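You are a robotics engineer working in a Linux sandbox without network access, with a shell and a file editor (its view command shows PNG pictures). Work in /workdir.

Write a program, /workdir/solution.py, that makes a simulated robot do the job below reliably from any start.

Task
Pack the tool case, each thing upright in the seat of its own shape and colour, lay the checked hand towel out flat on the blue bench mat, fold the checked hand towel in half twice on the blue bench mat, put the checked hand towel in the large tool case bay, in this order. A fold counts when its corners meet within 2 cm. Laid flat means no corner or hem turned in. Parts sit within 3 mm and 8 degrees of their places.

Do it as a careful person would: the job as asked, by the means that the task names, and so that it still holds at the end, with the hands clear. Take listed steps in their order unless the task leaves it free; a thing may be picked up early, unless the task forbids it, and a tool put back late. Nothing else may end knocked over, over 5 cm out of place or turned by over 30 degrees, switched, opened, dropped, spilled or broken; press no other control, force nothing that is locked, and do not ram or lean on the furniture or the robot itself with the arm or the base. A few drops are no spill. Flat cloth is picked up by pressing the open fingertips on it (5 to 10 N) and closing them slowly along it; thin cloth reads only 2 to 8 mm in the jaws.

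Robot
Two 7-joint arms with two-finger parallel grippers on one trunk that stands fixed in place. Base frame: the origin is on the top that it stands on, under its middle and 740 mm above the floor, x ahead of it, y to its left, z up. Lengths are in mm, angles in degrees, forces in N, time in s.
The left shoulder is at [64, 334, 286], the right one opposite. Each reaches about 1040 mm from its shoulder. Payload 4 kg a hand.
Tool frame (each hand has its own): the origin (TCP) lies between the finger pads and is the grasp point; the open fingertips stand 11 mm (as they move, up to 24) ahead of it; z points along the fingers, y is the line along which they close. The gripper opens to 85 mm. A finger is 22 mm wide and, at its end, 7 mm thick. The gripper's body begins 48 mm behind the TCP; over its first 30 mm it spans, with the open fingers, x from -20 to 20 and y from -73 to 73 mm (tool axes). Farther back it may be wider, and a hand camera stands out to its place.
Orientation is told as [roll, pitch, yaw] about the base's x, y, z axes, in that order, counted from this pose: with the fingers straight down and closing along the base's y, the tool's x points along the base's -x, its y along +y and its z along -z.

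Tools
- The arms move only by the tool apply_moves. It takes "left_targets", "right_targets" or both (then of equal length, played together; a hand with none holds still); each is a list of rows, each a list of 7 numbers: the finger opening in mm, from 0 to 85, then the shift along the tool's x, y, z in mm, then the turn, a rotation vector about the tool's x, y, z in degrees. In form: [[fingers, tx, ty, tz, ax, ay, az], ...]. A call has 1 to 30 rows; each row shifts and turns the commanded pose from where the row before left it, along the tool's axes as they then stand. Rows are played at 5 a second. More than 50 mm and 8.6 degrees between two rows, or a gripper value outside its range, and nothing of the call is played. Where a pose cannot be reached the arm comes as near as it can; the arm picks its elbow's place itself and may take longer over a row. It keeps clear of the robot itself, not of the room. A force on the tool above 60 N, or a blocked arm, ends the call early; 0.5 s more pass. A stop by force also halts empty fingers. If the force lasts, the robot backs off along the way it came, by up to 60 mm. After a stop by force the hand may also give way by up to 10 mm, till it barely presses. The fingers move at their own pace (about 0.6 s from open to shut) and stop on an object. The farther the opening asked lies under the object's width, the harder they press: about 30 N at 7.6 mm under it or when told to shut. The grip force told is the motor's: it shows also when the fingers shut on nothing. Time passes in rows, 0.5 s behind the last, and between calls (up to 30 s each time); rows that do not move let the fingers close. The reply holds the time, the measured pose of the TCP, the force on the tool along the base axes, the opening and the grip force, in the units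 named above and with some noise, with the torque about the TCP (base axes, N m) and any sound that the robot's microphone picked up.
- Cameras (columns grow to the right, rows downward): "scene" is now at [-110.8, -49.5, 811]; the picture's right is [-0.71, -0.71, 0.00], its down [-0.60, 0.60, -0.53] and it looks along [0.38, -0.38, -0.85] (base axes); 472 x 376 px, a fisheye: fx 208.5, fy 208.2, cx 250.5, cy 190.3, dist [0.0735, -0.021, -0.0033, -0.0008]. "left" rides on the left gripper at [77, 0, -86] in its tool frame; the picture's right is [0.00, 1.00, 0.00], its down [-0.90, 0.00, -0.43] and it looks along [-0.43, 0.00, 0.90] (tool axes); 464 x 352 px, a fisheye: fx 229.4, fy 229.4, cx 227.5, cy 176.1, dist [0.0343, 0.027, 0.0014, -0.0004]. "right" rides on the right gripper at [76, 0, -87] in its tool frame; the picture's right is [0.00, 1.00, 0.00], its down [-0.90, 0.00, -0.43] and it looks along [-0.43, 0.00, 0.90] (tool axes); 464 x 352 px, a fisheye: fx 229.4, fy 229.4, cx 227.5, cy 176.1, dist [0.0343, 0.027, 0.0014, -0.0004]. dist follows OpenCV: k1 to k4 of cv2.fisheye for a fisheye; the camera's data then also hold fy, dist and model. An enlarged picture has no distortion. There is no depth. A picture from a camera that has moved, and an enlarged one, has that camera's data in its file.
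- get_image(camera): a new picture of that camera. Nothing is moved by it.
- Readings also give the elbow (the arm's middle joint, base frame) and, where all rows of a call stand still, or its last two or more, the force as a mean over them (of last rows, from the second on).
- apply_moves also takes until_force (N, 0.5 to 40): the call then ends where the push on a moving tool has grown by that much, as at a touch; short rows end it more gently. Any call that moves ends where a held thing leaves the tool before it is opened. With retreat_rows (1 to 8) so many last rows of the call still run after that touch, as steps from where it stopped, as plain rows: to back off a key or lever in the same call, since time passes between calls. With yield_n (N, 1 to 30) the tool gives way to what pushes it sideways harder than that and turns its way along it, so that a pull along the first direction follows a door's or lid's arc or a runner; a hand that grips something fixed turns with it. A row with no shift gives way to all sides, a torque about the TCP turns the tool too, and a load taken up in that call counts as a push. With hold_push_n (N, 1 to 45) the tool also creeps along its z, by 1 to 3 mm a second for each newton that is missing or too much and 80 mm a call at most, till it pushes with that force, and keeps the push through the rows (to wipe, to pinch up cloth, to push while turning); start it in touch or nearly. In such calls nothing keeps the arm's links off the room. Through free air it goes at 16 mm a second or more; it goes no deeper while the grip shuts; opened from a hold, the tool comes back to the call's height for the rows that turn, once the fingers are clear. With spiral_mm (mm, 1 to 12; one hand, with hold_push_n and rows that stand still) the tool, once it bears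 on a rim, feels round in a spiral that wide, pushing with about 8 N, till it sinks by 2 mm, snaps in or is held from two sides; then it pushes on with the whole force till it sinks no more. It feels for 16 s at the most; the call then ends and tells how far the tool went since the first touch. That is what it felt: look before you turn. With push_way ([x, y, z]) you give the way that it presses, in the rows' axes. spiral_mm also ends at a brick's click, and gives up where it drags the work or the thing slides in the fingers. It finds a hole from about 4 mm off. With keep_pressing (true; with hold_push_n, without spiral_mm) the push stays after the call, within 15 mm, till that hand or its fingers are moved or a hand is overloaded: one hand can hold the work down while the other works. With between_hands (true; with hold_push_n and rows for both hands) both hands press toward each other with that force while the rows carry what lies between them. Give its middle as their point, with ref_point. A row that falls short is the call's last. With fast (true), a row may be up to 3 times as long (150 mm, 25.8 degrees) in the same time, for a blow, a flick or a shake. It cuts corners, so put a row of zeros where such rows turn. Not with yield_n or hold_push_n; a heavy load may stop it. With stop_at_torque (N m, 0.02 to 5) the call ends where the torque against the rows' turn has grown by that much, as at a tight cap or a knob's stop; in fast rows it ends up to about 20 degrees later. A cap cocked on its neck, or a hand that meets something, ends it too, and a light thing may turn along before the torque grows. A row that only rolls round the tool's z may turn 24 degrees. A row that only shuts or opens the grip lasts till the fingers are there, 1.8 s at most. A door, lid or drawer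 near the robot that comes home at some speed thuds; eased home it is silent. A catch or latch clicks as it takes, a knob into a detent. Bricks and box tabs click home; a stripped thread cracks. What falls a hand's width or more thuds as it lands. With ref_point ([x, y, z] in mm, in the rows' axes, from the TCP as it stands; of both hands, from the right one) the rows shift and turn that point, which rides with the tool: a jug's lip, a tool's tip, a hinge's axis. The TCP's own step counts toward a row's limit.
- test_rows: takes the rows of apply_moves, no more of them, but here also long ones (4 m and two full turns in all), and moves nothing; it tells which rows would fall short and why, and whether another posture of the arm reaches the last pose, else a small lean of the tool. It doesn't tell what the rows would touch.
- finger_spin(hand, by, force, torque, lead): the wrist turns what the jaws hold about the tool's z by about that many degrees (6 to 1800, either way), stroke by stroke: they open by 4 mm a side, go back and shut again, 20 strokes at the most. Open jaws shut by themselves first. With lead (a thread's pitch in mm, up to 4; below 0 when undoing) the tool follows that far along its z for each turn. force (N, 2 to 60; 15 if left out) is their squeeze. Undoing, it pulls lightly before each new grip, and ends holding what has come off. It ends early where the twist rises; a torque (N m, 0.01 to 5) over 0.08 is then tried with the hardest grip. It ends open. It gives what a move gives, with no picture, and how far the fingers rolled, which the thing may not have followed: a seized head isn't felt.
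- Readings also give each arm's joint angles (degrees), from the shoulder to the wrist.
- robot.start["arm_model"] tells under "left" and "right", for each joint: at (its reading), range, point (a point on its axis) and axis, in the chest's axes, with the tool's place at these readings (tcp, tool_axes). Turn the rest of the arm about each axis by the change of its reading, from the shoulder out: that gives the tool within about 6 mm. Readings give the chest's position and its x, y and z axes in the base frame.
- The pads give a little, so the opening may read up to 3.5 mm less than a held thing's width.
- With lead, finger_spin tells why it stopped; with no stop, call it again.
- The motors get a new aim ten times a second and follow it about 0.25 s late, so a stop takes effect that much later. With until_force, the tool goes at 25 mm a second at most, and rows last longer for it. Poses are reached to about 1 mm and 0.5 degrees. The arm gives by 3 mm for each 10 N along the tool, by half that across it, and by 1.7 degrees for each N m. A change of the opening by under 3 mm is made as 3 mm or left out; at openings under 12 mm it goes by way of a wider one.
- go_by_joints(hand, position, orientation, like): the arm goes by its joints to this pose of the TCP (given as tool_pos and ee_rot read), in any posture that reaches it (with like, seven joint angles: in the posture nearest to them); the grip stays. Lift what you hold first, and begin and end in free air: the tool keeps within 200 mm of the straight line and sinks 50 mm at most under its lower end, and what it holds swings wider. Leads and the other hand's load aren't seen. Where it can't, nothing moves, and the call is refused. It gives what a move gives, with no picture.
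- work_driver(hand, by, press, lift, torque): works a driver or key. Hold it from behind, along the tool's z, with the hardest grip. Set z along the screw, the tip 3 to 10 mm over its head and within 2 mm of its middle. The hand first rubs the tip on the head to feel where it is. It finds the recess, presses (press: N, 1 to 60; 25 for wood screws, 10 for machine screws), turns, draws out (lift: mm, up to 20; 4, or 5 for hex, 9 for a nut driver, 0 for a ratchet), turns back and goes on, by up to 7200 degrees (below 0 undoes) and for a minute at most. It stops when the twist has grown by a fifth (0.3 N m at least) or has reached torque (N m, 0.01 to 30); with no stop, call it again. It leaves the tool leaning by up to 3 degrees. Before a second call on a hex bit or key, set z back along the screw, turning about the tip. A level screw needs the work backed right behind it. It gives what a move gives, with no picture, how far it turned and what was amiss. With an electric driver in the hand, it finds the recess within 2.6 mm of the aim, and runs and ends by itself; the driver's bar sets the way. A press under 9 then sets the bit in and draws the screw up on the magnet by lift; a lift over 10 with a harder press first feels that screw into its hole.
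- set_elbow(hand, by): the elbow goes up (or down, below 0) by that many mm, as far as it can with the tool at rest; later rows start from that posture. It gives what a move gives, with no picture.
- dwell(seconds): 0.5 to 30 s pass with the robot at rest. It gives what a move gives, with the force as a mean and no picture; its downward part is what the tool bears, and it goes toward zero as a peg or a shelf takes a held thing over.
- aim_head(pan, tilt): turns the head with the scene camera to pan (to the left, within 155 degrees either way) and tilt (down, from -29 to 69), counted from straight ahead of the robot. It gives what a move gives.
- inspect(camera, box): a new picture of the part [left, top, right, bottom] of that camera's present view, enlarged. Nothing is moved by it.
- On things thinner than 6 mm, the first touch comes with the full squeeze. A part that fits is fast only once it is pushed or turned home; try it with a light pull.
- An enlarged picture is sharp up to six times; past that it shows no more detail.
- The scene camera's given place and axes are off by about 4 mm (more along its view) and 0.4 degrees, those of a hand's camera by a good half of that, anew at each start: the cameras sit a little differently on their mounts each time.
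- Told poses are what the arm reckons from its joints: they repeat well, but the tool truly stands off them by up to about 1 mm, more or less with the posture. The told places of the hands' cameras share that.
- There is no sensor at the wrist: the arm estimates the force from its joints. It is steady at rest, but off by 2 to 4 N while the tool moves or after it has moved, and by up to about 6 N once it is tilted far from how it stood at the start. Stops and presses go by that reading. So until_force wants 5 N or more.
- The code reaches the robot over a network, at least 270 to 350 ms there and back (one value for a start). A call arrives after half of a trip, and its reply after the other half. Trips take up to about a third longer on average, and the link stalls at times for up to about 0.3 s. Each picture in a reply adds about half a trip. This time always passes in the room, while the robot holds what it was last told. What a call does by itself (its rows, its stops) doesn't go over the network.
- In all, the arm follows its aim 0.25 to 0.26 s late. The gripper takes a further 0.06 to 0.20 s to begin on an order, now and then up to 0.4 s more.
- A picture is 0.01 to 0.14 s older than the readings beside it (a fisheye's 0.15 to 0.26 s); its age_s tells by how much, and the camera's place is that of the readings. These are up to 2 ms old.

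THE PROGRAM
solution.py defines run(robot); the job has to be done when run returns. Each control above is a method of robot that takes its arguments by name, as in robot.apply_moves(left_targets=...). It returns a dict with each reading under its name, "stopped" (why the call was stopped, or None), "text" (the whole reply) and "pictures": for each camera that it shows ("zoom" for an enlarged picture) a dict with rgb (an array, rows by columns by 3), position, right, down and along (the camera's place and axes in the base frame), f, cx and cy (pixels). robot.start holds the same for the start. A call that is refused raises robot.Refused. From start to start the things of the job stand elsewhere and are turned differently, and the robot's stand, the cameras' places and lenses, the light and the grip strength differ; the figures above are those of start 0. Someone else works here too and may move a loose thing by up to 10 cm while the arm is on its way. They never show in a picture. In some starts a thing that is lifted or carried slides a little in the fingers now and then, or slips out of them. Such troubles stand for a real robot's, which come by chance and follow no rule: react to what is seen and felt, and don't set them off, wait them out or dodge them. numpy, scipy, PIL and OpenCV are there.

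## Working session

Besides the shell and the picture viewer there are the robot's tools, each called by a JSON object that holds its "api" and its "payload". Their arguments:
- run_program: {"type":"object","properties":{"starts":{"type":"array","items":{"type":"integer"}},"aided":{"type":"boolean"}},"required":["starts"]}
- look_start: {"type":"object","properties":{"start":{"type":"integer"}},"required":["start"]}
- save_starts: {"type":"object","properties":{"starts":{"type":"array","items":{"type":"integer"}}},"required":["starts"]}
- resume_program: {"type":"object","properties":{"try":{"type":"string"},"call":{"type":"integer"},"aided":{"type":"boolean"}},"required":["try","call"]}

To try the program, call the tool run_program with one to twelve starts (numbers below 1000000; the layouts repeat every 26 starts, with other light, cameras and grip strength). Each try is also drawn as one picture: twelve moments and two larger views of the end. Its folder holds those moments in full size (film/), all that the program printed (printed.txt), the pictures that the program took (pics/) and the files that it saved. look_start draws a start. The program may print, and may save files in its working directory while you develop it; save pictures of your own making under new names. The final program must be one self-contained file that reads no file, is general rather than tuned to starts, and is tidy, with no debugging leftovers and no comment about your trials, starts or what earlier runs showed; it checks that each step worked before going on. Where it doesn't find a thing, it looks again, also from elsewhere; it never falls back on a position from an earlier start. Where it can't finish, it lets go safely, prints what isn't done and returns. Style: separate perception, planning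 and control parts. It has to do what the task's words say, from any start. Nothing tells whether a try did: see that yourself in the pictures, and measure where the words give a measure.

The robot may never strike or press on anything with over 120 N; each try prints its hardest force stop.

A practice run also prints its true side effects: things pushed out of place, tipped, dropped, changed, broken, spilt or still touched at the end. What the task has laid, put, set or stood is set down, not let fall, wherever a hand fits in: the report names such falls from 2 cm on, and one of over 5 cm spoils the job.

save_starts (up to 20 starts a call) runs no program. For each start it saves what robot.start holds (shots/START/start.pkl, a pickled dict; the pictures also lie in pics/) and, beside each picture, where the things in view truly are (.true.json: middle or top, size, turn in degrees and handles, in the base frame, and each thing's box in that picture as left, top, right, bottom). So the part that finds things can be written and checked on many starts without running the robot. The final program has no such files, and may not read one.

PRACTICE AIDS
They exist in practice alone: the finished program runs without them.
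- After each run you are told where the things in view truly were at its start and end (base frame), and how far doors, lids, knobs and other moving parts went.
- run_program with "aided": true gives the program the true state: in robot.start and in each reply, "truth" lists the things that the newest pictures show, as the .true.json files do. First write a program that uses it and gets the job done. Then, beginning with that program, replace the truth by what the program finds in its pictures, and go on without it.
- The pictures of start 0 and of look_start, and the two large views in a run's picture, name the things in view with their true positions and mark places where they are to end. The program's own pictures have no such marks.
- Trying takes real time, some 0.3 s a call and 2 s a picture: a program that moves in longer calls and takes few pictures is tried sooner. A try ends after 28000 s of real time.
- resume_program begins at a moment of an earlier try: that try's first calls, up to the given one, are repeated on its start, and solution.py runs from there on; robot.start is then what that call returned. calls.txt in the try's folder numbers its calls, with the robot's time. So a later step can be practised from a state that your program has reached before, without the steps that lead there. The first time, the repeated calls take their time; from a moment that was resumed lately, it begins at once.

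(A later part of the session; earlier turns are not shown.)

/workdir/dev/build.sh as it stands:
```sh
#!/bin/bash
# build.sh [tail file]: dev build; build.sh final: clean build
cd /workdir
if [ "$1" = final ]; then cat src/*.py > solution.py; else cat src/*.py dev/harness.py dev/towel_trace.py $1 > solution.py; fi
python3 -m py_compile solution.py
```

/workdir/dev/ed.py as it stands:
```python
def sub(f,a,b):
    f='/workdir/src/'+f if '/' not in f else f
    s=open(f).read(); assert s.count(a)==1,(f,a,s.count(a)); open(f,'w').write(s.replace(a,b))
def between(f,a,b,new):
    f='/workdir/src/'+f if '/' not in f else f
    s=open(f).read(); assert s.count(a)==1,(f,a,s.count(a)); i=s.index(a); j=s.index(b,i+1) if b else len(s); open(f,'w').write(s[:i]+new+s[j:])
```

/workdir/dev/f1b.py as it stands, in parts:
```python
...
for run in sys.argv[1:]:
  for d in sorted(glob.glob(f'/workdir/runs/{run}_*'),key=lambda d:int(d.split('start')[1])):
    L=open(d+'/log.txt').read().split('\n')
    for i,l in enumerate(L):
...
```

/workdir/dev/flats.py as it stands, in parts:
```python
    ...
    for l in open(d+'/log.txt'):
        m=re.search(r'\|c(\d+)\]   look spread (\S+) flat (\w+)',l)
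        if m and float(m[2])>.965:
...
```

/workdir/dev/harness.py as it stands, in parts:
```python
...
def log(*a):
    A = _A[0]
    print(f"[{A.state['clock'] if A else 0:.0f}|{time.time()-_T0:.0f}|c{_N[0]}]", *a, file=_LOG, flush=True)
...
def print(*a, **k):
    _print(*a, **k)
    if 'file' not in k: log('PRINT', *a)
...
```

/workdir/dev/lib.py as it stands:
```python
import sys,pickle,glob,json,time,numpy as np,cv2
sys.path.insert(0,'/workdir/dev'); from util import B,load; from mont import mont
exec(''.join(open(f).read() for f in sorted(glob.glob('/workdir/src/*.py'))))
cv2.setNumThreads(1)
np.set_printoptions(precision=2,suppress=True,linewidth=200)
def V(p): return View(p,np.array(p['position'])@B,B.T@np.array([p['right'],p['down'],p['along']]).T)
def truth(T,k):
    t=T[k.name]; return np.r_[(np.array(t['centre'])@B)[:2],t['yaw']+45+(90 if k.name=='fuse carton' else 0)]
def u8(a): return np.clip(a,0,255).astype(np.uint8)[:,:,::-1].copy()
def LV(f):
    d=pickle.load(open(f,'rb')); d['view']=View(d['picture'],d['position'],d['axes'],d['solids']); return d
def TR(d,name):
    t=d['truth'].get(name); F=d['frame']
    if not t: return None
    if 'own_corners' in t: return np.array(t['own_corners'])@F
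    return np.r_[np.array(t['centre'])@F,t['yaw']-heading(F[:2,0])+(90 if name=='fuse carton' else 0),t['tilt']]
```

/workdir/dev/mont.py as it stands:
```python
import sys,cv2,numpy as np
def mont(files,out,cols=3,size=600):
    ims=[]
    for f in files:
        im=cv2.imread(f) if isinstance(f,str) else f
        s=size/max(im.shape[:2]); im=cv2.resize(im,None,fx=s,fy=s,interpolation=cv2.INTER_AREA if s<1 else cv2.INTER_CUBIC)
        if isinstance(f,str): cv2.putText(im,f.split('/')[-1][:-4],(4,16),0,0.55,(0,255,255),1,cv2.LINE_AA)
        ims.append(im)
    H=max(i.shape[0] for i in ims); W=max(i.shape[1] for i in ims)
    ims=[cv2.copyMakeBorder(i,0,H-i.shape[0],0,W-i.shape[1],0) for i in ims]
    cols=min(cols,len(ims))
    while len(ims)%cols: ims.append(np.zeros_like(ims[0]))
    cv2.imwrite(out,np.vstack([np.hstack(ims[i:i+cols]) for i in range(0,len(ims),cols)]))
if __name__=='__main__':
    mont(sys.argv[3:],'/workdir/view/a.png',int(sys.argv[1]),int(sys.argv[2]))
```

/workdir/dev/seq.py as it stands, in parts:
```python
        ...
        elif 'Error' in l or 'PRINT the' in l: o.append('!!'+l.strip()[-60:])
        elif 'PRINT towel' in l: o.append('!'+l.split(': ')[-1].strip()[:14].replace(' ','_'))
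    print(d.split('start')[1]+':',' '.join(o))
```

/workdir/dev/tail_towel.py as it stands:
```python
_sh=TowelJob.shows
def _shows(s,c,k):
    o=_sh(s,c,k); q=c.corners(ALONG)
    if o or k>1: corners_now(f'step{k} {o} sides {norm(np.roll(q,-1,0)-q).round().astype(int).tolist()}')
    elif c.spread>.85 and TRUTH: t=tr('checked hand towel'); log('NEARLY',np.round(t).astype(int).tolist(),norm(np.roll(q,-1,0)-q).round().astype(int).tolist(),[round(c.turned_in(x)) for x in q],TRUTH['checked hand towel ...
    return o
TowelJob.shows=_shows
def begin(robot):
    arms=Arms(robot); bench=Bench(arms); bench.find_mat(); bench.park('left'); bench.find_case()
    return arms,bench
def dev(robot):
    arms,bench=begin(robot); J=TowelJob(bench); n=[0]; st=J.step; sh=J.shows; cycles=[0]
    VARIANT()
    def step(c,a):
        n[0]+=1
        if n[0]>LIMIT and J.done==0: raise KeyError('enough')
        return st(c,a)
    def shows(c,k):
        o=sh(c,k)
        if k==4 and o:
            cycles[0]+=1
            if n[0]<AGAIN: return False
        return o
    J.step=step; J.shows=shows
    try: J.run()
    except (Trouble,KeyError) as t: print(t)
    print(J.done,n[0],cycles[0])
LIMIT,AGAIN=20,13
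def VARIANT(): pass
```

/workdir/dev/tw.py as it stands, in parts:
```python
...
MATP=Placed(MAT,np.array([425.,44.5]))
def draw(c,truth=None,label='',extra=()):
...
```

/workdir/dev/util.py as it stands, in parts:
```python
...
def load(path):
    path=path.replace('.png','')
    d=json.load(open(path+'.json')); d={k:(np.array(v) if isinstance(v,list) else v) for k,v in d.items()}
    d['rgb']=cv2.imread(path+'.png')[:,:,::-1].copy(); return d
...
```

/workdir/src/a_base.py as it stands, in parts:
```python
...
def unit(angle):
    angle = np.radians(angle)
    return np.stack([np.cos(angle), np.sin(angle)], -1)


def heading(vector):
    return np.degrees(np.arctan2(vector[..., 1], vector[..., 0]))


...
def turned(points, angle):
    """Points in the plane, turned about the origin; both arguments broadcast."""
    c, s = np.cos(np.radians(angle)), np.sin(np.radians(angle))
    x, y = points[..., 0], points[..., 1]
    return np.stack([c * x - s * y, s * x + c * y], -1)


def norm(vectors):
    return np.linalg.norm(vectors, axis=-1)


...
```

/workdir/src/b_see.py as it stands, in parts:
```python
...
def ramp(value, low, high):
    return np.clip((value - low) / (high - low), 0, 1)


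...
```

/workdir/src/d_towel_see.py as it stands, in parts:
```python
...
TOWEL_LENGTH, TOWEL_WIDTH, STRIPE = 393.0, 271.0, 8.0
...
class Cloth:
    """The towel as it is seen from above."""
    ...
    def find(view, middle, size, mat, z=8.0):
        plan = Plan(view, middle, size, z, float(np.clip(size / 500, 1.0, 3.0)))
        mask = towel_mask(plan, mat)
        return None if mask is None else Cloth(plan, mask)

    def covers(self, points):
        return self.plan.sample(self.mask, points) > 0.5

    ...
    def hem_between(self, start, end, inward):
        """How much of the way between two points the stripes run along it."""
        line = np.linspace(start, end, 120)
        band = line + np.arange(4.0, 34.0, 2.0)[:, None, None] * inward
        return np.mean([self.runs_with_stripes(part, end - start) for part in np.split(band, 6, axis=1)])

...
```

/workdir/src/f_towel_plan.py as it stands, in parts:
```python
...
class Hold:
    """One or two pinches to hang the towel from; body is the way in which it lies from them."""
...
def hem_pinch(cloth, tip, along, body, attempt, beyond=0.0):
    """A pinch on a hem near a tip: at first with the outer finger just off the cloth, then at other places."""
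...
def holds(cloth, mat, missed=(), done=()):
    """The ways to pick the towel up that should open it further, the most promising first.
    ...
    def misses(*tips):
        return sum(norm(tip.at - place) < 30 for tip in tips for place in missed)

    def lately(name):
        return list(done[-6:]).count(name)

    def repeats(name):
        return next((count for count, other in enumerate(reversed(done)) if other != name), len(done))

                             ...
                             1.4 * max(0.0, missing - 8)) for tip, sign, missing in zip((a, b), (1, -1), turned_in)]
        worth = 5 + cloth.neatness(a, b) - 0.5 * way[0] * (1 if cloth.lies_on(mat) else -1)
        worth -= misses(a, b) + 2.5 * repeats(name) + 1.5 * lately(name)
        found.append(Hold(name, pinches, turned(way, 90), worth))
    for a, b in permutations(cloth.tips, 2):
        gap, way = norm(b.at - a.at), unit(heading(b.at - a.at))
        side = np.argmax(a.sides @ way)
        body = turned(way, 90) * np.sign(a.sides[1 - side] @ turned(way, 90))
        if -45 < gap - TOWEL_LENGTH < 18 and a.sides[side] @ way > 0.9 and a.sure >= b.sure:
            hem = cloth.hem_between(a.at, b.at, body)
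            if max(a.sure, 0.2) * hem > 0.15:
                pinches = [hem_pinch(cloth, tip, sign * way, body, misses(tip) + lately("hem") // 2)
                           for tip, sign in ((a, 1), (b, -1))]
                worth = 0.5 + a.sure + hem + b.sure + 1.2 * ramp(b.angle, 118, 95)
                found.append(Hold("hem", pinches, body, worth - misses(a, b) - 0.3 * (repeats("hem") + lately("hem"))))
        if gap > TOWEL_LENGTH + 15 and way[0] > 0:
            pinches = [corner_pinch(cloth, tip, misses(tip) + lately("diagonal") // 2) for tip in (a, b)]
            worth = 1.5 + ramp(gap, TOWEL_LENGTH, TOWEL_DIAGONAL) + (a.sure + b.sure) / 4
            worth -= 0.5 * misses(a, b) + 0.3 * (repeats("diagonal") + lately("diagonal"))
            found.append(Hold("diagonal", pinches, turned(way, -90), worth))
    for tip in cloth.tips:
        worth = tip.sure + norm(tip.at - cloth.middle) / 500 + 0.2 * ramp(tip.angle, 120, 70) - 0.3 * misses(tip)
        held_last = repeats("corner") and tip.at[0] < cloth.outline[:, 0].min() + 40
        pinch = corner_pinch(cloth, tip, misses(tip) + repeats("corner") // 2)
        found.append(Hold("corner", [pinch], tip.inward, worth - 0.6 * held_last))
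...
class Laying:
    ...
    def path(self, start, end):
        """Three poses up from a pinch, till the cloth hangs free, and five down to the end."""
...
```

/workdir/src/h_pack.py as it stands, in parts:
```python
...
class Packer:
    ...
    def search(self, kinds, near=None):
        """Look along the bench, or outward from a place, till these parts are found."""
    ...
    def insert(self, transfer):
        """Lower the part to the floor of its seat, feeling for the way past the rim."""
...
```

{"api": "resume_program", "payload": {"try": "106_start1", "call": 175, "aided": true}}

```text
start 1: the program ran to its end; ended at 388 s after 24 calls; force stops 0; side effects: none; picture: runs/110_start1/film.png
truly, at the start (base frame, mm): solder reel middle [183.0, -431.0, 15.0], turned -160.0 degrees; signal finder middle [272.0, -546.0, 17.0], turned 46.0 degrees; flux tin middle [234.0, -493.0, 11.0], turned 138.0 degrees; aerial splitter middle [393.0, -630.0, 14.0], turned 12.0 degrees; fuse carton middle [331.0, -584.0, 12.0], turned 70.0 degrees; tape roll middle [453.0, -687.0, 10.0], turned -71.0 degrees; meter battery middle [506.0, -786.0, 9.0], turned 42.0 degrees; power adaptor middle [582.0, -822.0, 23.0], turned 143.0 degrees; checked hand towel middle [736.0, -272.0, 18.0], its own corners [[732.0, -341.0, 1.0], [607.0, -272.0, 2.0], [673.0, -214.0, 22.0], [891.0, -256.0, 25.0]], 31% lying open; blue bench mat top [332.0, -269.0, 3.0], turned -45.0 degrees; large tool case bay top [552.0, -530.0, 5.0], turned -45.0 degrees; tool case middle [605.0, -583.0, 18.0], turned -45.0 degrees
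truly, at the end (base frame, mm): solder reel middle [183.0, -431.0, 15.0], turned -160.0 degrees; signal finder middle [272.0, -546.0, 17.0], turned 46.0 degrees; flux tin middle [234.0, -493.0, 11.0], turned 138.0 degrees; aerial splitter middle [393.0, -630.0, 14.0], turned 12.0 degrees; fuse carton middle [331.0, -584.0, 12.0], turned 70.0 degrees; tape roll middle [453.0, -687.0, 10.0], turned -71.0 degrees; meter battery middle [506.0, -786.0, 9.0], turned 42.0 degrees; power adaptor middle [582.0, -822.0, 23.0], turned 143.0 degrees; checked hand towel middle [553.0, -522.0, 10.0], its own corners [[438.0, -540.0, 6.0], [443.0, -540.0, 8.0], [440.0, -531.0, 11.0], [445.0, -530.0, 14.0]], 26% lying open; blue bench mat top [332.0, -269.0, 3.0], turned -45.0 degrees; large tool case bay top [552.0, -530.0, 5.0], turned -45.0 degrees; tool case middle [605.0, -583.0, 18.0], turned -45.0 degrees
{'grip': 25.0} flat [429,433,436,434] hang [47,48,50,52] 6.2 bay [-72,-69,-64,-60] [2,5,-3,-1] gap 9 15 top 26.0
```

```bash
cd /workdir; python3 dev/mont.py 4 380 $(for r in $(ls runs | tail -4); do ls runs/$r/pics/*zoom.png | tail -1; done)
```

```text
(no output)
```

View /workdir/view/a.png

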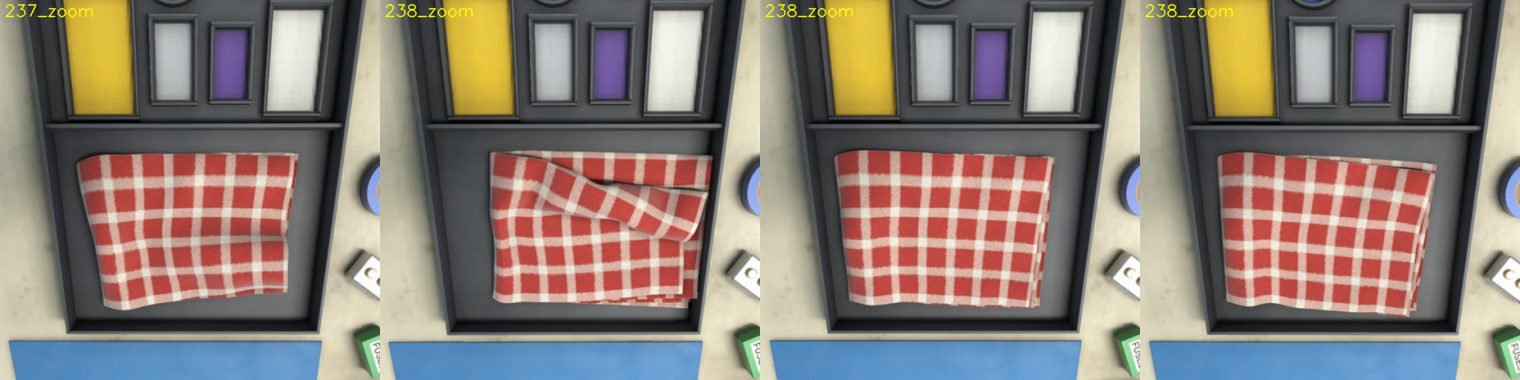

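```bash
cd /workdir/dev; cat tv.py; python3 tv.py 5 310 106_start0:2:10 106_start9:2:10
```

```text
# tv.py cols size run_start[:first[:count]] ... : overhead looks of the towel
from tw import *
import re
ims=[]
for a in sys.argv[3:]:
    r,*k=a.split(':'); fs=[]
    for f in sorted(glob.glob(f'/workdir/runs/{r}/views/*.pkl')):
        d=LV(f)
        if d['who'].startswith('look') and not d['view'].wide: fs.append((f,d))
    k0=int(k[0]) if k else 0; fs=fs[k0:k0+int(k[1])] if len(k)>1 else fs[k0:]
    for f,d in fs:
        _,mid,rad=d['args'][:3]; c=Cloth.find(d['view'],mid,2*rad+80,MATP)
        if c is None or not c.whole: continue
        h=holds(c,MATP)[:1]
        ims.append(draw(c,TR(d,'checked hand towel'),r.split('start')[1]+':'+f[-7:-4]+' '+(h[0].name[:4] if h else ''),[p.at for x in h for p in x.pinches]))
mont(ims,'/workdir/view/a.png',int(sys.argv[1]),int(sys.argv[2]))
```

View /workdir/view/a.png

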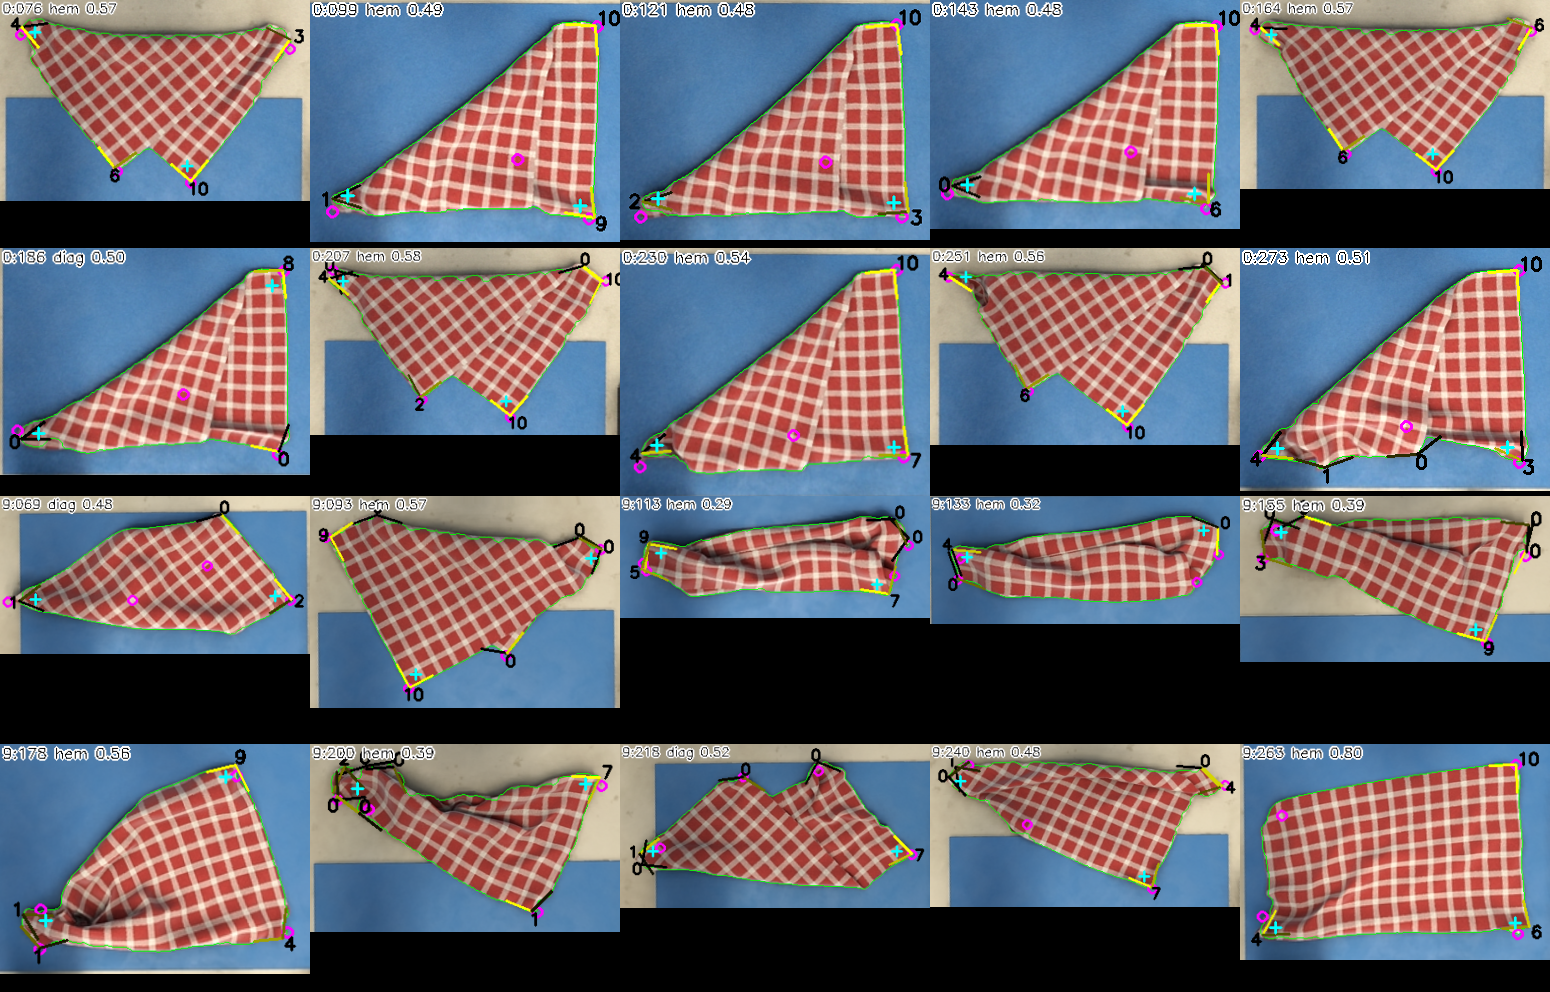

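```bash
cd /workdir/dev; cat > hems.py <<'EOF'
from tw import *
import re,pickle
R=[]
for run in sys.argv[1:]:
  for d in sorted(glob.glob(f'/workdir/runs/{run}_*'),key=lambda d:int(d.split('start')[1])):
    prev=None
    for l in open(d+'/log.txt'):
        if m:=re.search(r'\|c(\d+)\]   look spread (\S+) flat (\w+)',l):
            if prev and 'name' in prev: R.append(dict(prev,after=float(m[2])))
            prev=dict(d=d,call=int(m[1]),before=float(m[2]))
        elif m:=re.search(r'  plan (\w+( side)?) worth (\S+) (.*) body',l):
            prev.update(name=m[1],worth=float(m[3]),pinches=[(np.array(x[0].split(),float),float(x[1]),float(x[2])) for x in re.findall(r'\[(.*?)\] s(\S+) dtrue (\d+)',m[4])])
        elif 'PRINT towel' in l and prev: prev['fail']=l.split(': ')[-1][:14]
for r in R:
    if r['name'] in('hem','diagonal','corner'):
        v=LV(f"{r['d']}/views/{r['call']:04d}.pkl"); _,mid,rad=v['args'][:3]; c=Cloth.find(v['view'],mid,2*rad+80,MATP); t=TR(v,'checked hand towel')
        T=[min(c.tips,key=lambda x:norm(x.at-p[0])) for p in r['pinches']]
        r['idx']=[int(np.argmin(norm(t[:,:2]-x.at))) for x in T]; r['dt']=[round(norm(t[:,:2]-x.at).min()) for x in T]; r['ang']=[round(x.angle) for x in T]; r['sure']=[round(x.sure,1) for x in T]
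        if len(T)==2:
            a,b=T if T[0].sure>=T[1].sure else T[::-1]; way=unit(heading(b.at-a.at)); side=np.argmax(a.sides@way); body=turned(way,90)*np.sign(a.sides[1-side]@turned(way,90))
            r['gap']=round(norm(a.at-b.at)); r['hem']=round(c.hem_between(a.at,b.at,body),2); r['on']=round(c.covers(np.linspace(a.at,b.at,40)+12*body).mean(),2)
pickle.dump(R,open('/tmp/holds.pkl','wb'))
EOF
python3 hems.py 097 098 105 106; cat > hems2.py <<'EOF'
import pickle,sys,numpy as np
R=pickle.load(open('/tmp/holds.pkl','rb'))
for r in sorted((r for r in R if r['name']=='hem'),key=lambda r:r['hem']):
    print(r['d'].split('/')[-1].replace('_start',':'),r['call'],r['before'],'hem',r['hem'],'g',r['gap'],*[f"{s}/{a}/{d}" for s,a,d in zip(r['sure'],r['ang'],r['dt'])],'->',r['after'],r.get('fail','')[4:8])
EOF
python3 hems2.py | sed 's/0\././g'
```

```text
106:7 213 .62 hem .1 g 391 1.0/84/75 1.0/91/1 -> .6 fing
106:9 178 .56 hem .14 g 371 .1/112/3 .9/105/15 -> .39 
106:9 387 .57 hem .16 g 354 .9/93/1 1.0/78/11 -> .38 
105:1 76 .52 hem .17 g 361 .5/60/4 1.0/90/3 -> .35 
106:5 407 .56 hem .17 g 360 1.0/96/5 .9/79/4 -> .42 
105:4 52 .33 hem .18 g 342 .0/103/42 .6/71/3 -> .45 
106:11 213 .55 hem .19 g 348 .7/94/4 .8/77/5 -> .47 
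098:0 98 .57 hem .2 g 351 .9/83/4 1.0/89/3 -> .37 fing
106:7 352 .49 hem .22 g 350 .1/43/22 .8/94/5 -> .48 fing
098:8 129 .54 hem .23 g 360 .6/73/17 1.0/93/4 -> .4 
105:0 97 .41 hem .26 g 362 .1/38/2 .7/78/6 -> .42 
106:7 253 .51 hem .28 g 378 .4/88/74 .9/92/1 -> .51 
106:9 430 .49 hem .28 g 352 1.0/96/2 .3/45/13 -> .4 
106:6 214 .39 hem .29 g 392 .4/67/6 .7/79/23 -> .39 
106:6 340 .46 hem .3 g 361 .0/161/41 1.0/94/3 -> .59 
106:7 231 .6 hem .3 g 380 .3/95/25 .7/88/9 -> .51 
105:0 76 .56 hem .33 g 353 .4/67/7 1.0/94/3 -> .41 
105:10 76 .54 hem .33 g 366 .3/58/4 1.0/89/3 -> .42 
105:0 139 .55 hem .34 g 363 .4/48/14 1.0/87/2 -> .42 
098:8 150 .4 hem .35 g 350 .0/33/15 .6/80/12 -> .43 
105:10 98 .42 hem .37 g 354 .0/37/13 .6/85/4 -> .43 
098:8 82 .55 hem .41 g 360 .4/59/2 1.0/87/3 -> .43 
106:3 432 .32 hem .41 g 384 .2/109/76 .6/75/92 -> .52 
106:6 170 .53 hem .41 g 381 .3/22/13 1.0/94/2 -> .43 
106:0 273 .51 hem .43 g 353 .4/58/4 .3/64/5 -> .52 
098:10 123 .53 hem .44 g 375 .8/90/3 .6/81/4 -> .62 
106:11 234 .47 hem .44 g 350 .7/78/5 .2/20/8 -> .45 
098:0 145 .45 hem .45 g 356 .5/63/7 .7/92/65 -> .66 
106:9 133 .32 hem .45 g 381 .0/130/3 .0/111/40 -> .39 
106:6 192 .43 hem .47 g 387 .5/22/10 1.0/86/7 -> .39 
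106:0 251 .56 hem .48 g 363 .5/30/7 1.0/91/4 -> .51 
105:4 75 .45 hem .5 g 375 .9/97/0 .5/69/8 -> .82 
098:10 149 .62 hem .53 g 373 .4/83/14 1.0/79/4 -> .97 
106:9 113 .29 hem .56 g 348 .9/87/25 .7/95/32 -> .32 fing
105:11 265 .83 hem .57 g 358 .5/13/7 .4/92/11 -> .84 
105:4 140 .47 hem .59 g 383 .3/38/4 1.0/98/1 -> .85 
106:0 164 .57 hem .6 g 357 .5/43/13 1.0/95/2 -> .5 
106:9 240 .48 hem .6 g 375 .1/70/19 .7/82/2 -> .8 
106:0 207 .58 hem .61 g 368 .4/58/15 1.0/93/3 -> .54 
105:9 91 .51 hem .62 g 365 .2/95/53 1.0/94/4 -> .77 
106:6 107 .43 hem .62 g 361 .5/63/6 .1/89/40 -> .75 
106:6 363 .59 hem .62 g 380 .1/89/13 .7/83/7 -> .89 
106:9 307 .76 hem .63 g 397 .2/27/17 .5/77/20 -> .8 
106:0 295 .52 hem .64 g 366 .2/38/6 1.0/75/23 -> .53 fing
105:7 245 .4 hem .65 g 379 1.0/84/6 .3/70/6 -> .42 
106:0 99 .49 hem .66 g 354 .1/43/19 .9/76/6 -> .48 
106:7 170 .41 hem .66 g 378 .0/109/58 .8/82/12 -> .6 
106:2 224 .47 hem .67 g 374 1.0/93/1 .4/92/8 -> .97 
106:12 76 .54 hem .67 g 354 .7/87/10 .2/54/8 -> .72 
106:9 284 .58 hem .68 g 388 .0/80/29 1.0/87/2 -> .76 
105:7 97 .8 hem .71 g 377 .6/76/10 .0/52/16 -> .94 
106:2 51 .42 hem .71 g 393 1.0/80/13 .0/138/25 -> .42 fing
106:0 372 .55 hem .73 g 354 .7/90/9 .0/126/39 -> .82 
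098:9 87 .54 hem .74 g 365 .6/89/5 .4/8/14 -> .94 
105:8 98 .88 hem .74 g 385 .8/95/3 1.0/86/5 -> .95 
106:2 92 .71 hem .74 g 388 1.0/89/4 .5/87/4 -> .97 
106:0 121 .48 hem .75 g 355 .2/33/22 .3/88/10 -> .48 
106:2 71 .42 hem .76 g 389 .6/80/17 .1/105/37 -> .71 
106:9 329 .8 hem .76 g 396 .5/90/48 .6/73/18 -> .75 fing
098:10 252 .99 hem .77 g 387 .5/82/5 .9/84/3 -> .99 
098:8 211 .55 hem .78 g 387 1.0/90/4 .2/19/12 -> .79 
106:0 76 .57 hem .78 g 351 .5/58/12 1.0/90/3 -> .49 
106:7 192 .6 hem .78 g 371 .0/118/36 .9/92/2 -> .62 
106:9 93 .57 hem .78 g 362 1.0/91/4 .0/103/5 -> .29 fing
105:2 251 .55 hem .79 g 366 .8/91/10 .2/67/4 -> .92 
106:3 120 .31 hem .79 g 383 .0/100/64 .2/111/37 -> .55 
106:9 155 .39 hem .79 g 352 .0/91/14 .9/99/5 -> .56 
106:3 141 .55 hem .8 g 380 .7/94/8 .3/111/13 -> .97 
105:0 181 .51 hem .81 g 356 .8/84/6 .3/57/9 -> .95 
105:1 139 .54 hem .81 g 375 1.0/92/1 .0/59/15 -> .31 fing
106:1 233 .56 hem .81 g 384 1.0/97/1 .4/40/12 -> .96 
105:2 75 .55 hem .82 g 364 1.0/89/3 .1/100/3 -> .97 
105:4 97 .82 hem .83 g 374 .6/80/8 .3/39/6 -> .8 
105:10 158 .56 hem .83 g 365 .5/86/9 .3/52/5 -> .96 
098:0 170 .66 hem .84 g 390 1.0/84/1 .8/89/6 -> .97 
098:2 79 .46 hem .84 g 364 .3/76/2 .4/96/13 -> .94 
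098:3 102 .56 hem .84 g 380 .7/91/6 .7/96/10 -> .96 
098:6 234 .51 hem .84 g 366 1.0/92/3 .0/94/9 -> .95 
105:2 190 .34 hem .84 g 359 .3/73/93 .5/103/9 -> .6 
106:3 99 .57 hem .84 g 366 .5/88/9 .5/92/4 -> .31 fing
105:6 110 .43 hem .85 g 361 .0/4/11 .1/125/11 -> .87 
106:3 295 .87 hem .85 g 370 .6/94/5 .2/81/4 -> .86 
106:12 354 .56 hem .85 g 364 1.0/92/2 .9/71/2 -> .86 
098:1 76 .56 hem .86 g 378 .4/107/6 .5/34/7 -> .86 
098:5 80 .56 hem .86 g 387 1.0/93/8 .5/49/5 -> .95 
098:11 101 .57 hem .86 g 375 .3/72/4 .8/90/5 -> .96 
106:11 76 .57 hem .86 g 385 .6/89/12 .5/49/5 -> .9 
106:15 98 .56 hem .86 g 366 .9/88/11 .5/54/2 -> .92 
106:15 251 .56 hem .86 g 386 .1/107/0 .0/76/24 -> .96 
098:1 288 .53 hem .87 g 359 .2/35/6 .1/111/14 -> .87 
105:8 77 .55 hem .87 g 367 .7/88/8 .2/7/9 -> .88 
106:13 251 .56 hem .87 g 375 .0/60/7 .8/89/4 -> .93 
105:1 160 .31 hem .88 g 408 .9/100/3 .0/71/38 -> .5 
105:1 181 .5 hem .88 g 380 1.0/89/4 .5/108/11 -> .95 
105:9 115 .77 hem .88 g 373 1.0/79/9 1.0/91/4 -> .86 
106:11 318 .54 hem .88 g 393 1.0/91/3 .0/64/22 -> .85 
106:1 77 .58 hem .89 g 388 .8/87/7 .5/58/6 -> .95 
098:0 295 .49 hem .9 g 391 1.0/95/2 .5/90/4 -> .56 
098:7 76 .56 hem .9 g 385 .7/86/7 .3/48/8 -> .93 
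098:8 232 .79 hem .9 g 384 1.0/84/4 1.0/97/8 -> .97 
105:3 93 .58 hem .9 g 366 .6/86/6 .3/57/11 -> .97 
105:6 156 .84 hem .9 g 382 .8/90/3 1.0/86/2 -> .97 
105:11 243 .55 hem .9 g 370 .5/8/5 .5/97/6 -> .83 
106:3 338 .84 hem .9 g 388 .8/99/5 .7/92/3 -> .94 
106:5 76 .55 hem .9 g 366 .5/86/8 .5/85/12 -> .9 
106:12 138 .54 hem .9 g 384 1.0/91/10 .5/40/12 -> .88 
106:12 399 .79 hem .9 g 358 1.0/86/4 .6/93/33 -> .91 
098:3 241 .56 hem .91 g 373 1.0/90/1 1.0/81/6 -> .97 
105:7 75 .56 hem .91 g 389 .7/88/7 .5/42/3 -> .8 
105:11 114 .56 hem .91 g 368 .0/12/11 .8/91/7 -> .83 
106:5 270 .53 hem .91 g 370 1.0/86/3 1.0/83/6 -> .94 
105:5 76 .53 hem .92 g 388 1.0/86/5 .5/31/4 -> .9 
105:9 201 .84 hem .92 g 380 .2/62/12 .3/84/4 -> .81 
105:11 200 .49 hem .92 g 367 .0/1/10 .8/93/5 -> .83 
098:0 80 .57 hem .93 g 383 .6/89/6 .3/16/16 -> .57 fing
098:4 97 .54 hem .93 g 350 .6/95/6 1.0/97/8 -> .97 
106:13 76 .56 hem .93 g 380 .4/87/9 .5/36/7 -> .92 
098:6 87 .54 hem .95 g 391 .2/111/11 .5/27/7 -> .94 
105:11 157 .56 hem .96 g 365 .2/2/12 .8/95/6 -> .82 
106:7 77 .56 hem .96 g 383 .3/108/14 .6/9/13 -> .89 
106:13 394 .88 hem .96 g 389 1.0/92/4 .8/88/3 -> .9 
098:0 272 .51 hem .97 g 397 1.0/87/3 1.0/90/3 -> .49 
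098:8 285 .5 hem .97 g 388 1.0/88/3 1.0/91/3 -> .99 
098:1 157 .5 hem .98 g 387 .8/92/9 1.0/89/3 -> .98 
105:0 265 .52 hem .98 g 394 .8/86/2 1.0/94/1 -> .57 
105:1 234 .5 hem .98 g 381 1.0/89/132 1.0/92/134 -> .48 
106:3 273 .95 hem 1.0 g 374 .4/76/5 .2/81/3 -> .87 
```

```bash
cd /workdir/dev; cat > hems3.py <<'EOF'
from tw import *
import pickle
R=pickle.load(open('/tmp/holds.pkl','rb')); ims=[]; n=0
for p,r in zip(R,R[1:]):
    if p['d']==r['d'] and p['name']=='diagonal' and 'fail' not in p:
        n+=1
        v=LV(f"{r['d']}/views/{r['call']:04d}.pkl"); _,mid,rad=v['args'][:3]; c=Cloth.find(v['view'],mid,2*rad+80,MATP); t=TR(v,'checked hand towel'); C=[]
        for a,b in permutations(c.tips,2):
            gap, way = norm(b.at - a.at), unit(heading(b.at - a.at)); side = np.argmax(a.sides @ way); body = turned(way, 90) * np.sign(a.sides[1 - side] @ turned(way, 90))
            if -65<gap-393<18 and a.sides[side]@way>.85: C.append((round(c.hem_between(a.at,b.at,body),2),round(gap),round(a.sure,1),round(b.sure,1),round(a.sides[side]@way,2),a,b))
        C.sort(key=lambda x:-x[0])
        if r['name']!='hem' or r['hem']<.79:
            print(r['d'].split('/')[-1].replace('_start',':'),r['call'],r['name'][:3],r.get('hem'),r['after'],[tuple(float(y) for y in x[:5]) for x in C[:1]])
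            if not C or C[0][0]<.78: ims.append(draw(c,t,r['d'].split('/')[-1].replace('_start',':')+f" {r['call']}",[C[0][5].at,C[0][6].at] if C else []))
print(n); mont(ims[:20],'/workdir/view/a.png',5,310)
EOF
python3 hems3.py | sed 's/0\././g; s/, /,/g'
```

```text
097:0 109 dia .04 .51 [(.81,346.0,.2,.7,.99)]
097:0 135 dia .0 .48 [(.92,343.0,.5,.3,1.0)]
097:0 160 cor None .38 [(.54,33.0,1.0,.3,1.0)]
097:0 198 dia .08 .34 [(.36,41.0,.0,.1,.99)]
097:0 223 dia .1 .35 [(.4,343.0,.5,.1,1.0)]
097:0 248 dia .11 .35 [(.22,372.0,.1,.0,.91)]
097:0 286 dia .1 .4 [(.59,367.0,.1,.0,.97)]
097:1 127 cor None .4 [(.75,328.0,1.0,.0,1.0)]
097:1 261 dia .06 .46 [(.89,361.0,.3,.9,1.0)]
097:1 284 dia .06 .47 [(.86,37.0,1.0,.5,1.0)]
097:2 81 dia .0 .6 [(.93,372.0,.2,.3,.94)]
097:2 104 cor None .38 [(.88,377.0,.4,.0,.96)]
097:3 236 cor None .39 [(.96,378.0,1.0,.6,1.0)]
097:3 278 dia .28 .4 [(.78,347.0,.3,.1,.99)]
097:4 158 dia .08 .44 [(.0,385.0,.5,.0,.99)]
097:4 184 dia .23 .49 [(.51,34.0,.6,.0,.99)]
097:4 209 dia .31 .54 [(.95,331.0,.6,.0,1.0)]
097:4 234 dia .23 .53 [(.82,373.0,.6,.2,1.0)]
097:4 256 dia .25 .5 [(.91,381.0,.6,.3,1.0)]
097:4 279 dia .07 .5 [(.88,381.0,.6,.2,1.0)]
097:4 302 dia .12 .51 [(.9,377.0,.6,.3,1.0)]
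097:5 145 dia .0 .54 [(.86,369.0,.1,.0,1.0)]
097:5 171 dia .04 .54 [(.71,367.0,1.0,.4,1.0)]
097:5 194 dia .05 .54 [(.9,376.0,1.0,.1,1.0)]
097:5 221 dia .05 .54 [(.61,35.0,.1,1.0,.95)]
097:5 279 dia .0 .56 [(.83,351.0,.0,.1,1.0)]
097:6 117 cor None .35 [(.32,347.0,.5,.6,.98)]
097:7 79 cor None .29 [(.03,38.0,.0,.0,1.0)]
097:7 191 dia .32 .54 [(.67,352.0,.4,.2,.96)]
097:7 218 dia .02 .53 [(.91,355.0,.9,.2,1.0)]
097:7 244 dia .14 .5 [(.91,363.0,1.0,.1,1.0)]
097:7 270 dia .24 .4 [(.72,349.0,.8,.1,.98)]
097:7 296 dia .28 .41 [(.54,343.0,1.0,.4,.99)]
097:8 123 dia .06 .53 [(.88,388.0,.0,.3,.87)]
097:8 150 dia .0 .54 [(.94,391.0,.1,.1,.88)]
097:8 171 dia .0 .54 [(.89,384.0,.9,.3,.98)]
097:8 193 dia .04 .55 [(.93,391.0,1.0,.3,1.0)]
097:8 215 dia .0 .56 [(.9,387.0,1.0,.2,1.0)]
097:8 237 dia .0 .56 [(.93,378.0,1.0,.1,1.0)]
097:8 264 dia .01 .56 [(.93,385.0,1.0,.2,1.0)]
097:8 287 dia .0 .56 [(.92,382.0,1.0,.2,1.0)]
097:8 310 dia .01 .56 [(.93,379.0,.9,.5,1.0)]
097:9 178 cor None .33 [(.9,366.0,.1,.0,.97)]
097:10 79 dia .0 .55 [(.33,355.0,1.0,.6,.99)]
097:10 106 dia .02 .51 [(.78,354.0,.5,.2,.99)]
097:10 129 cor None .36 [(.49,344.0,1.0,.0,1.0)]
097:10 167 dia .07 .59 [(.78,342.0,.3,1.0,1.0)]
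097:10 188 dia .19 .56 [(.8,382.0,1.0,1.0,1.0)]
097:10 215 dia .02 .52 [(.84,373.0,1.0,.5,1.0)]
097:10 242 dia .04 .56 [(.8,371.0,.5,1.0,1.0)]
097:10 268 dia .04 .53 [(.91,388.0,.5,1.0,1.0)]
097:10 295 dia .0 .52 [(.87,373.0,1.0,.2,1.0)]
097:10 317 dia .0 .54 [(.9,363.0,1.0,.3,1.0)]
097:11 164 dia .01 .52 [(.83,337.0,.4,.6,.98)]
097:11 190 dia .01 .47 [(.81,328.0,.1,.7,1.0)]
097:11 215 cor None .34 [(.5,328.0,1.0,.1,1.0)]
098:8 82 hem .41 .43 [(.87,368.0,.6,.2,1.0)]
098:8 129 hem .23 .4 [(.83,351.0,.9,.1,.99)]
098:8 211 hem .78 .79 [(.78,387.0,1.0,.2,1.0)]
098:9 87 hem .74 .94 [(.74,365.0,.4,.6,.98)]
098:10 123 hem .44 .62 [(.44,375.0,.8,.6,1.0)]
105:0 76 hem .33 .41 [(.86,352.0,.6,.3,1.0)]
105:0 139 hem .34 .42 [(.96,367.0,.1,.6,.95)]
105:1 76 hem .17 .35 [(.66,353.0,.5,.1,.98)]
105:4 140 hem .59 .85 [(.59,383.0,1.0,.3,.95)]
105:10 76 hem .33 .42 [(.66,345.0,.7,.2,.97)]
106:0 76 hem .78 .49 [(.89,334.0,.3,.6,.95)]
106:0 164 hem .6 .5 [(.82,355.0,.6,.6,.89)]
106:0 207 hem .61 .54 [(.92,337.0,.2,.0,1.0)]
106:0 251 hem .48 .51 [(.88,339.0,.6,.0,1.0)]
106:0 372 hem .73 .82 [(.92,356.0,.7,.3,1.0)]
106:5 407 hem .17 .42 [(.86,354.0,.0,.5,.86)]
106:6 149 dia .08 .53 [(.22,357.0,.6,.4,1.0)]
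106:6 170 hem .41 .43 [(.41,381.0,1.0,.3,1.0)]
106:6 297 dia .13 .51 [(.35,366.0,.2,.0,.9)]
106:6 319 dia .19 .46 [(.31,381.0,.3,.0,.89)]
106:6 340 hem .3 .59 [(.63,376.0,.4,.0,.96)]
106:7 313 dia .01 .53 [(.77,349.0,.1,.1,.95)]
106:7 335 cor None .49 [(.93,337.0,.2,.1,.98)]
106:9 93 hem .78 .29 [(.78,362.0,1.0,.0,.99)]
106:9 240 hem .6 .8 [(.78,375.0,.1,.7,.94)]
106:9 284 hem .68 .76 [(.81,387.0,1.0,.7,1.0)]
106:9 387 hem .16 .38 [(.98,346.0,.0,.2,.99)]
106:9 430 hem .28 .4 [(.86,356.0,.0,.4,.98)]
106:11 213 hem .19 .47 [(.83,345.0,.8,.2,.99)]
106:11 279 cor None .57 [(.83,347.0,.9,.0,1.0)]
106:12 76 hem .67 .72 [(.67,354.0,.7,.2,.98)]
106:13 231 cor None .56 [(.84,368.0,1.0,.3,1.0)]
106:15 76 dia .0 .56 [(.86,348.0,.4,.8,.93)]
127
```

View /workdir/view/a.png

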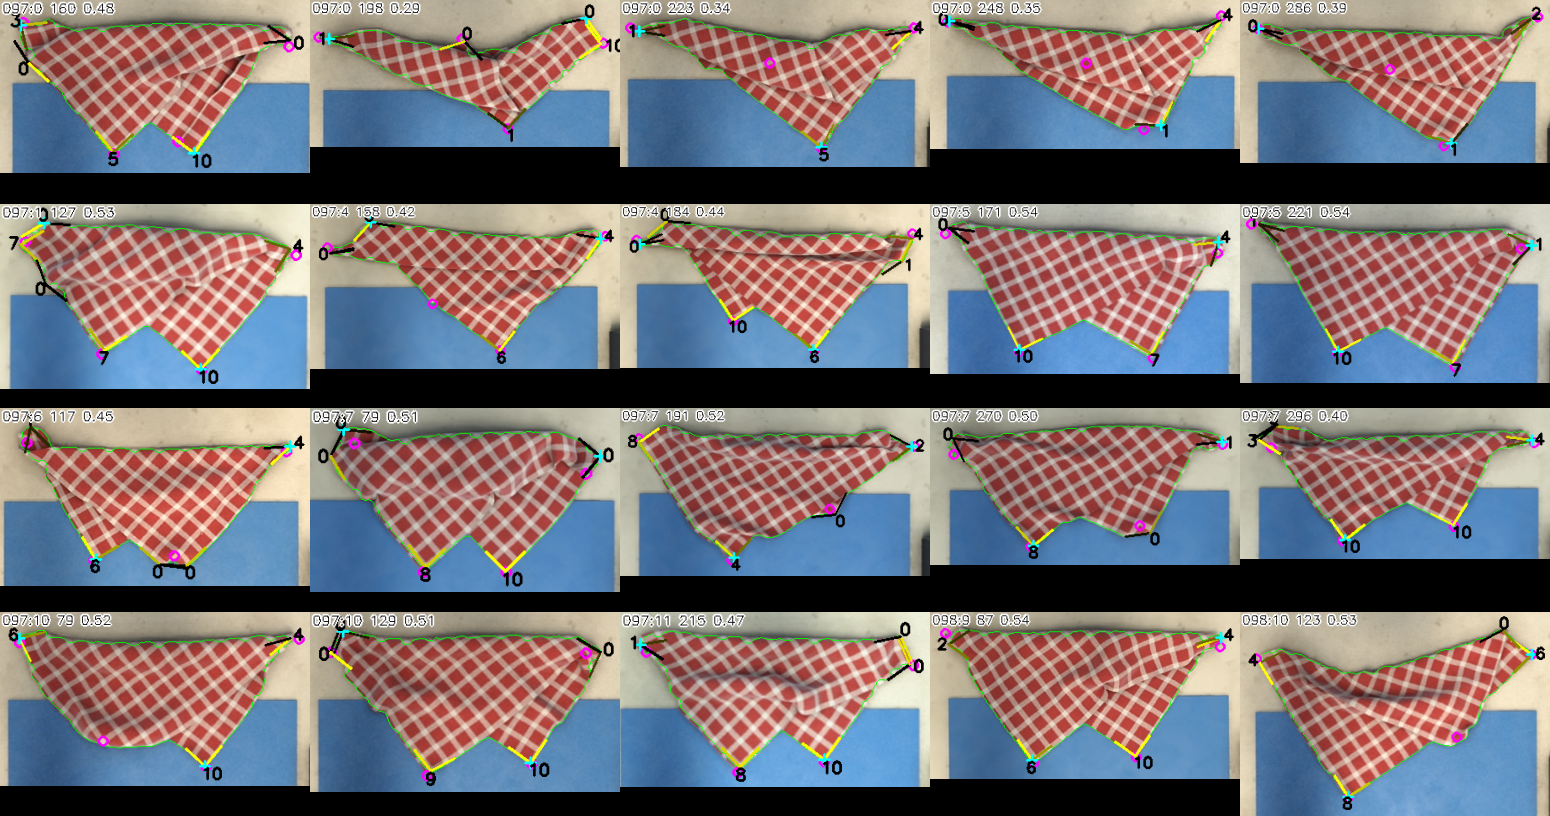

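```bash
cd /workdir; cat > /tmp/e.py <<'EOF'
import sys; sys.path.insert(0,'dev')
from ed import *
f='src/f_towel_plan.py'
between(f,'        if -45 < gap - TOWEL_LENGTH < 18','        if gap > TOWEL_LENGTH + 15','''        if -65 < gap - TOWEL_LENGTH < 18 and a.sides[side] @ way > 0.85:
            pinches = [hem_pinch(cloth, tip, sign * way, body, misses(tip) + lately("hem") // 3)
                       for tip, sign in ((a, 1), (b, -1))]
            on_top = ramp(cloth.hem_between(a.at, b.at, body), 0.4, 0.92)
            worth = 4 * on_top + 0.5 * a.sure + 0.2 * b.sure + 0.4 * ramp(b.angle, 118, 95) - abs(gap - 385) / 100
            found.append(Hold("hem", pinches, body, worth - misses(a, b) - 0.6 * repeats("hem") - 0.3 * lately("hem")))
''')
EOF
python3 /tmp/e.py; dev/build.sh dev/tail_towel.py; cd dev; cat lib.py | head -12; python3 tv.py 5 310 106_start3:6:10 106_start13:11:10
```

```text
import sys,pickle,glob,json,time,numpy as np,cv2
sys.path.insert(0,'/workdir/dev'); from util import B,load; from mont import mont
exec(''.join(open(f).read() for f in sorted(glob.glob('/workdir/src/*.py'))))
cv2.setNumThreads(1)
np.set_printoptions(precision=2,suppress=True,linewidth=200)
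def V(p): return View(p,np.array(p['position'])@B,B.T@np.array([p['right'],p['down'],p['along']]).T)
def truth(T,k):
    t=T[k.name]; return np.r_[(np.array(t['centre'])@B)[:2],t['yaw']+45+(90 if k.name=='fuse carton' else 0)]
def u8(a): return np.clip(a,0,255).astype(np.uint8)[:,:,::-1].copy()
def LV(f):
    d=pickle.load(open(f,'rb')); d['view']=View(d['picture'],d['position'],d['axes'],d['solids']); return d
def TR(d,name):
```

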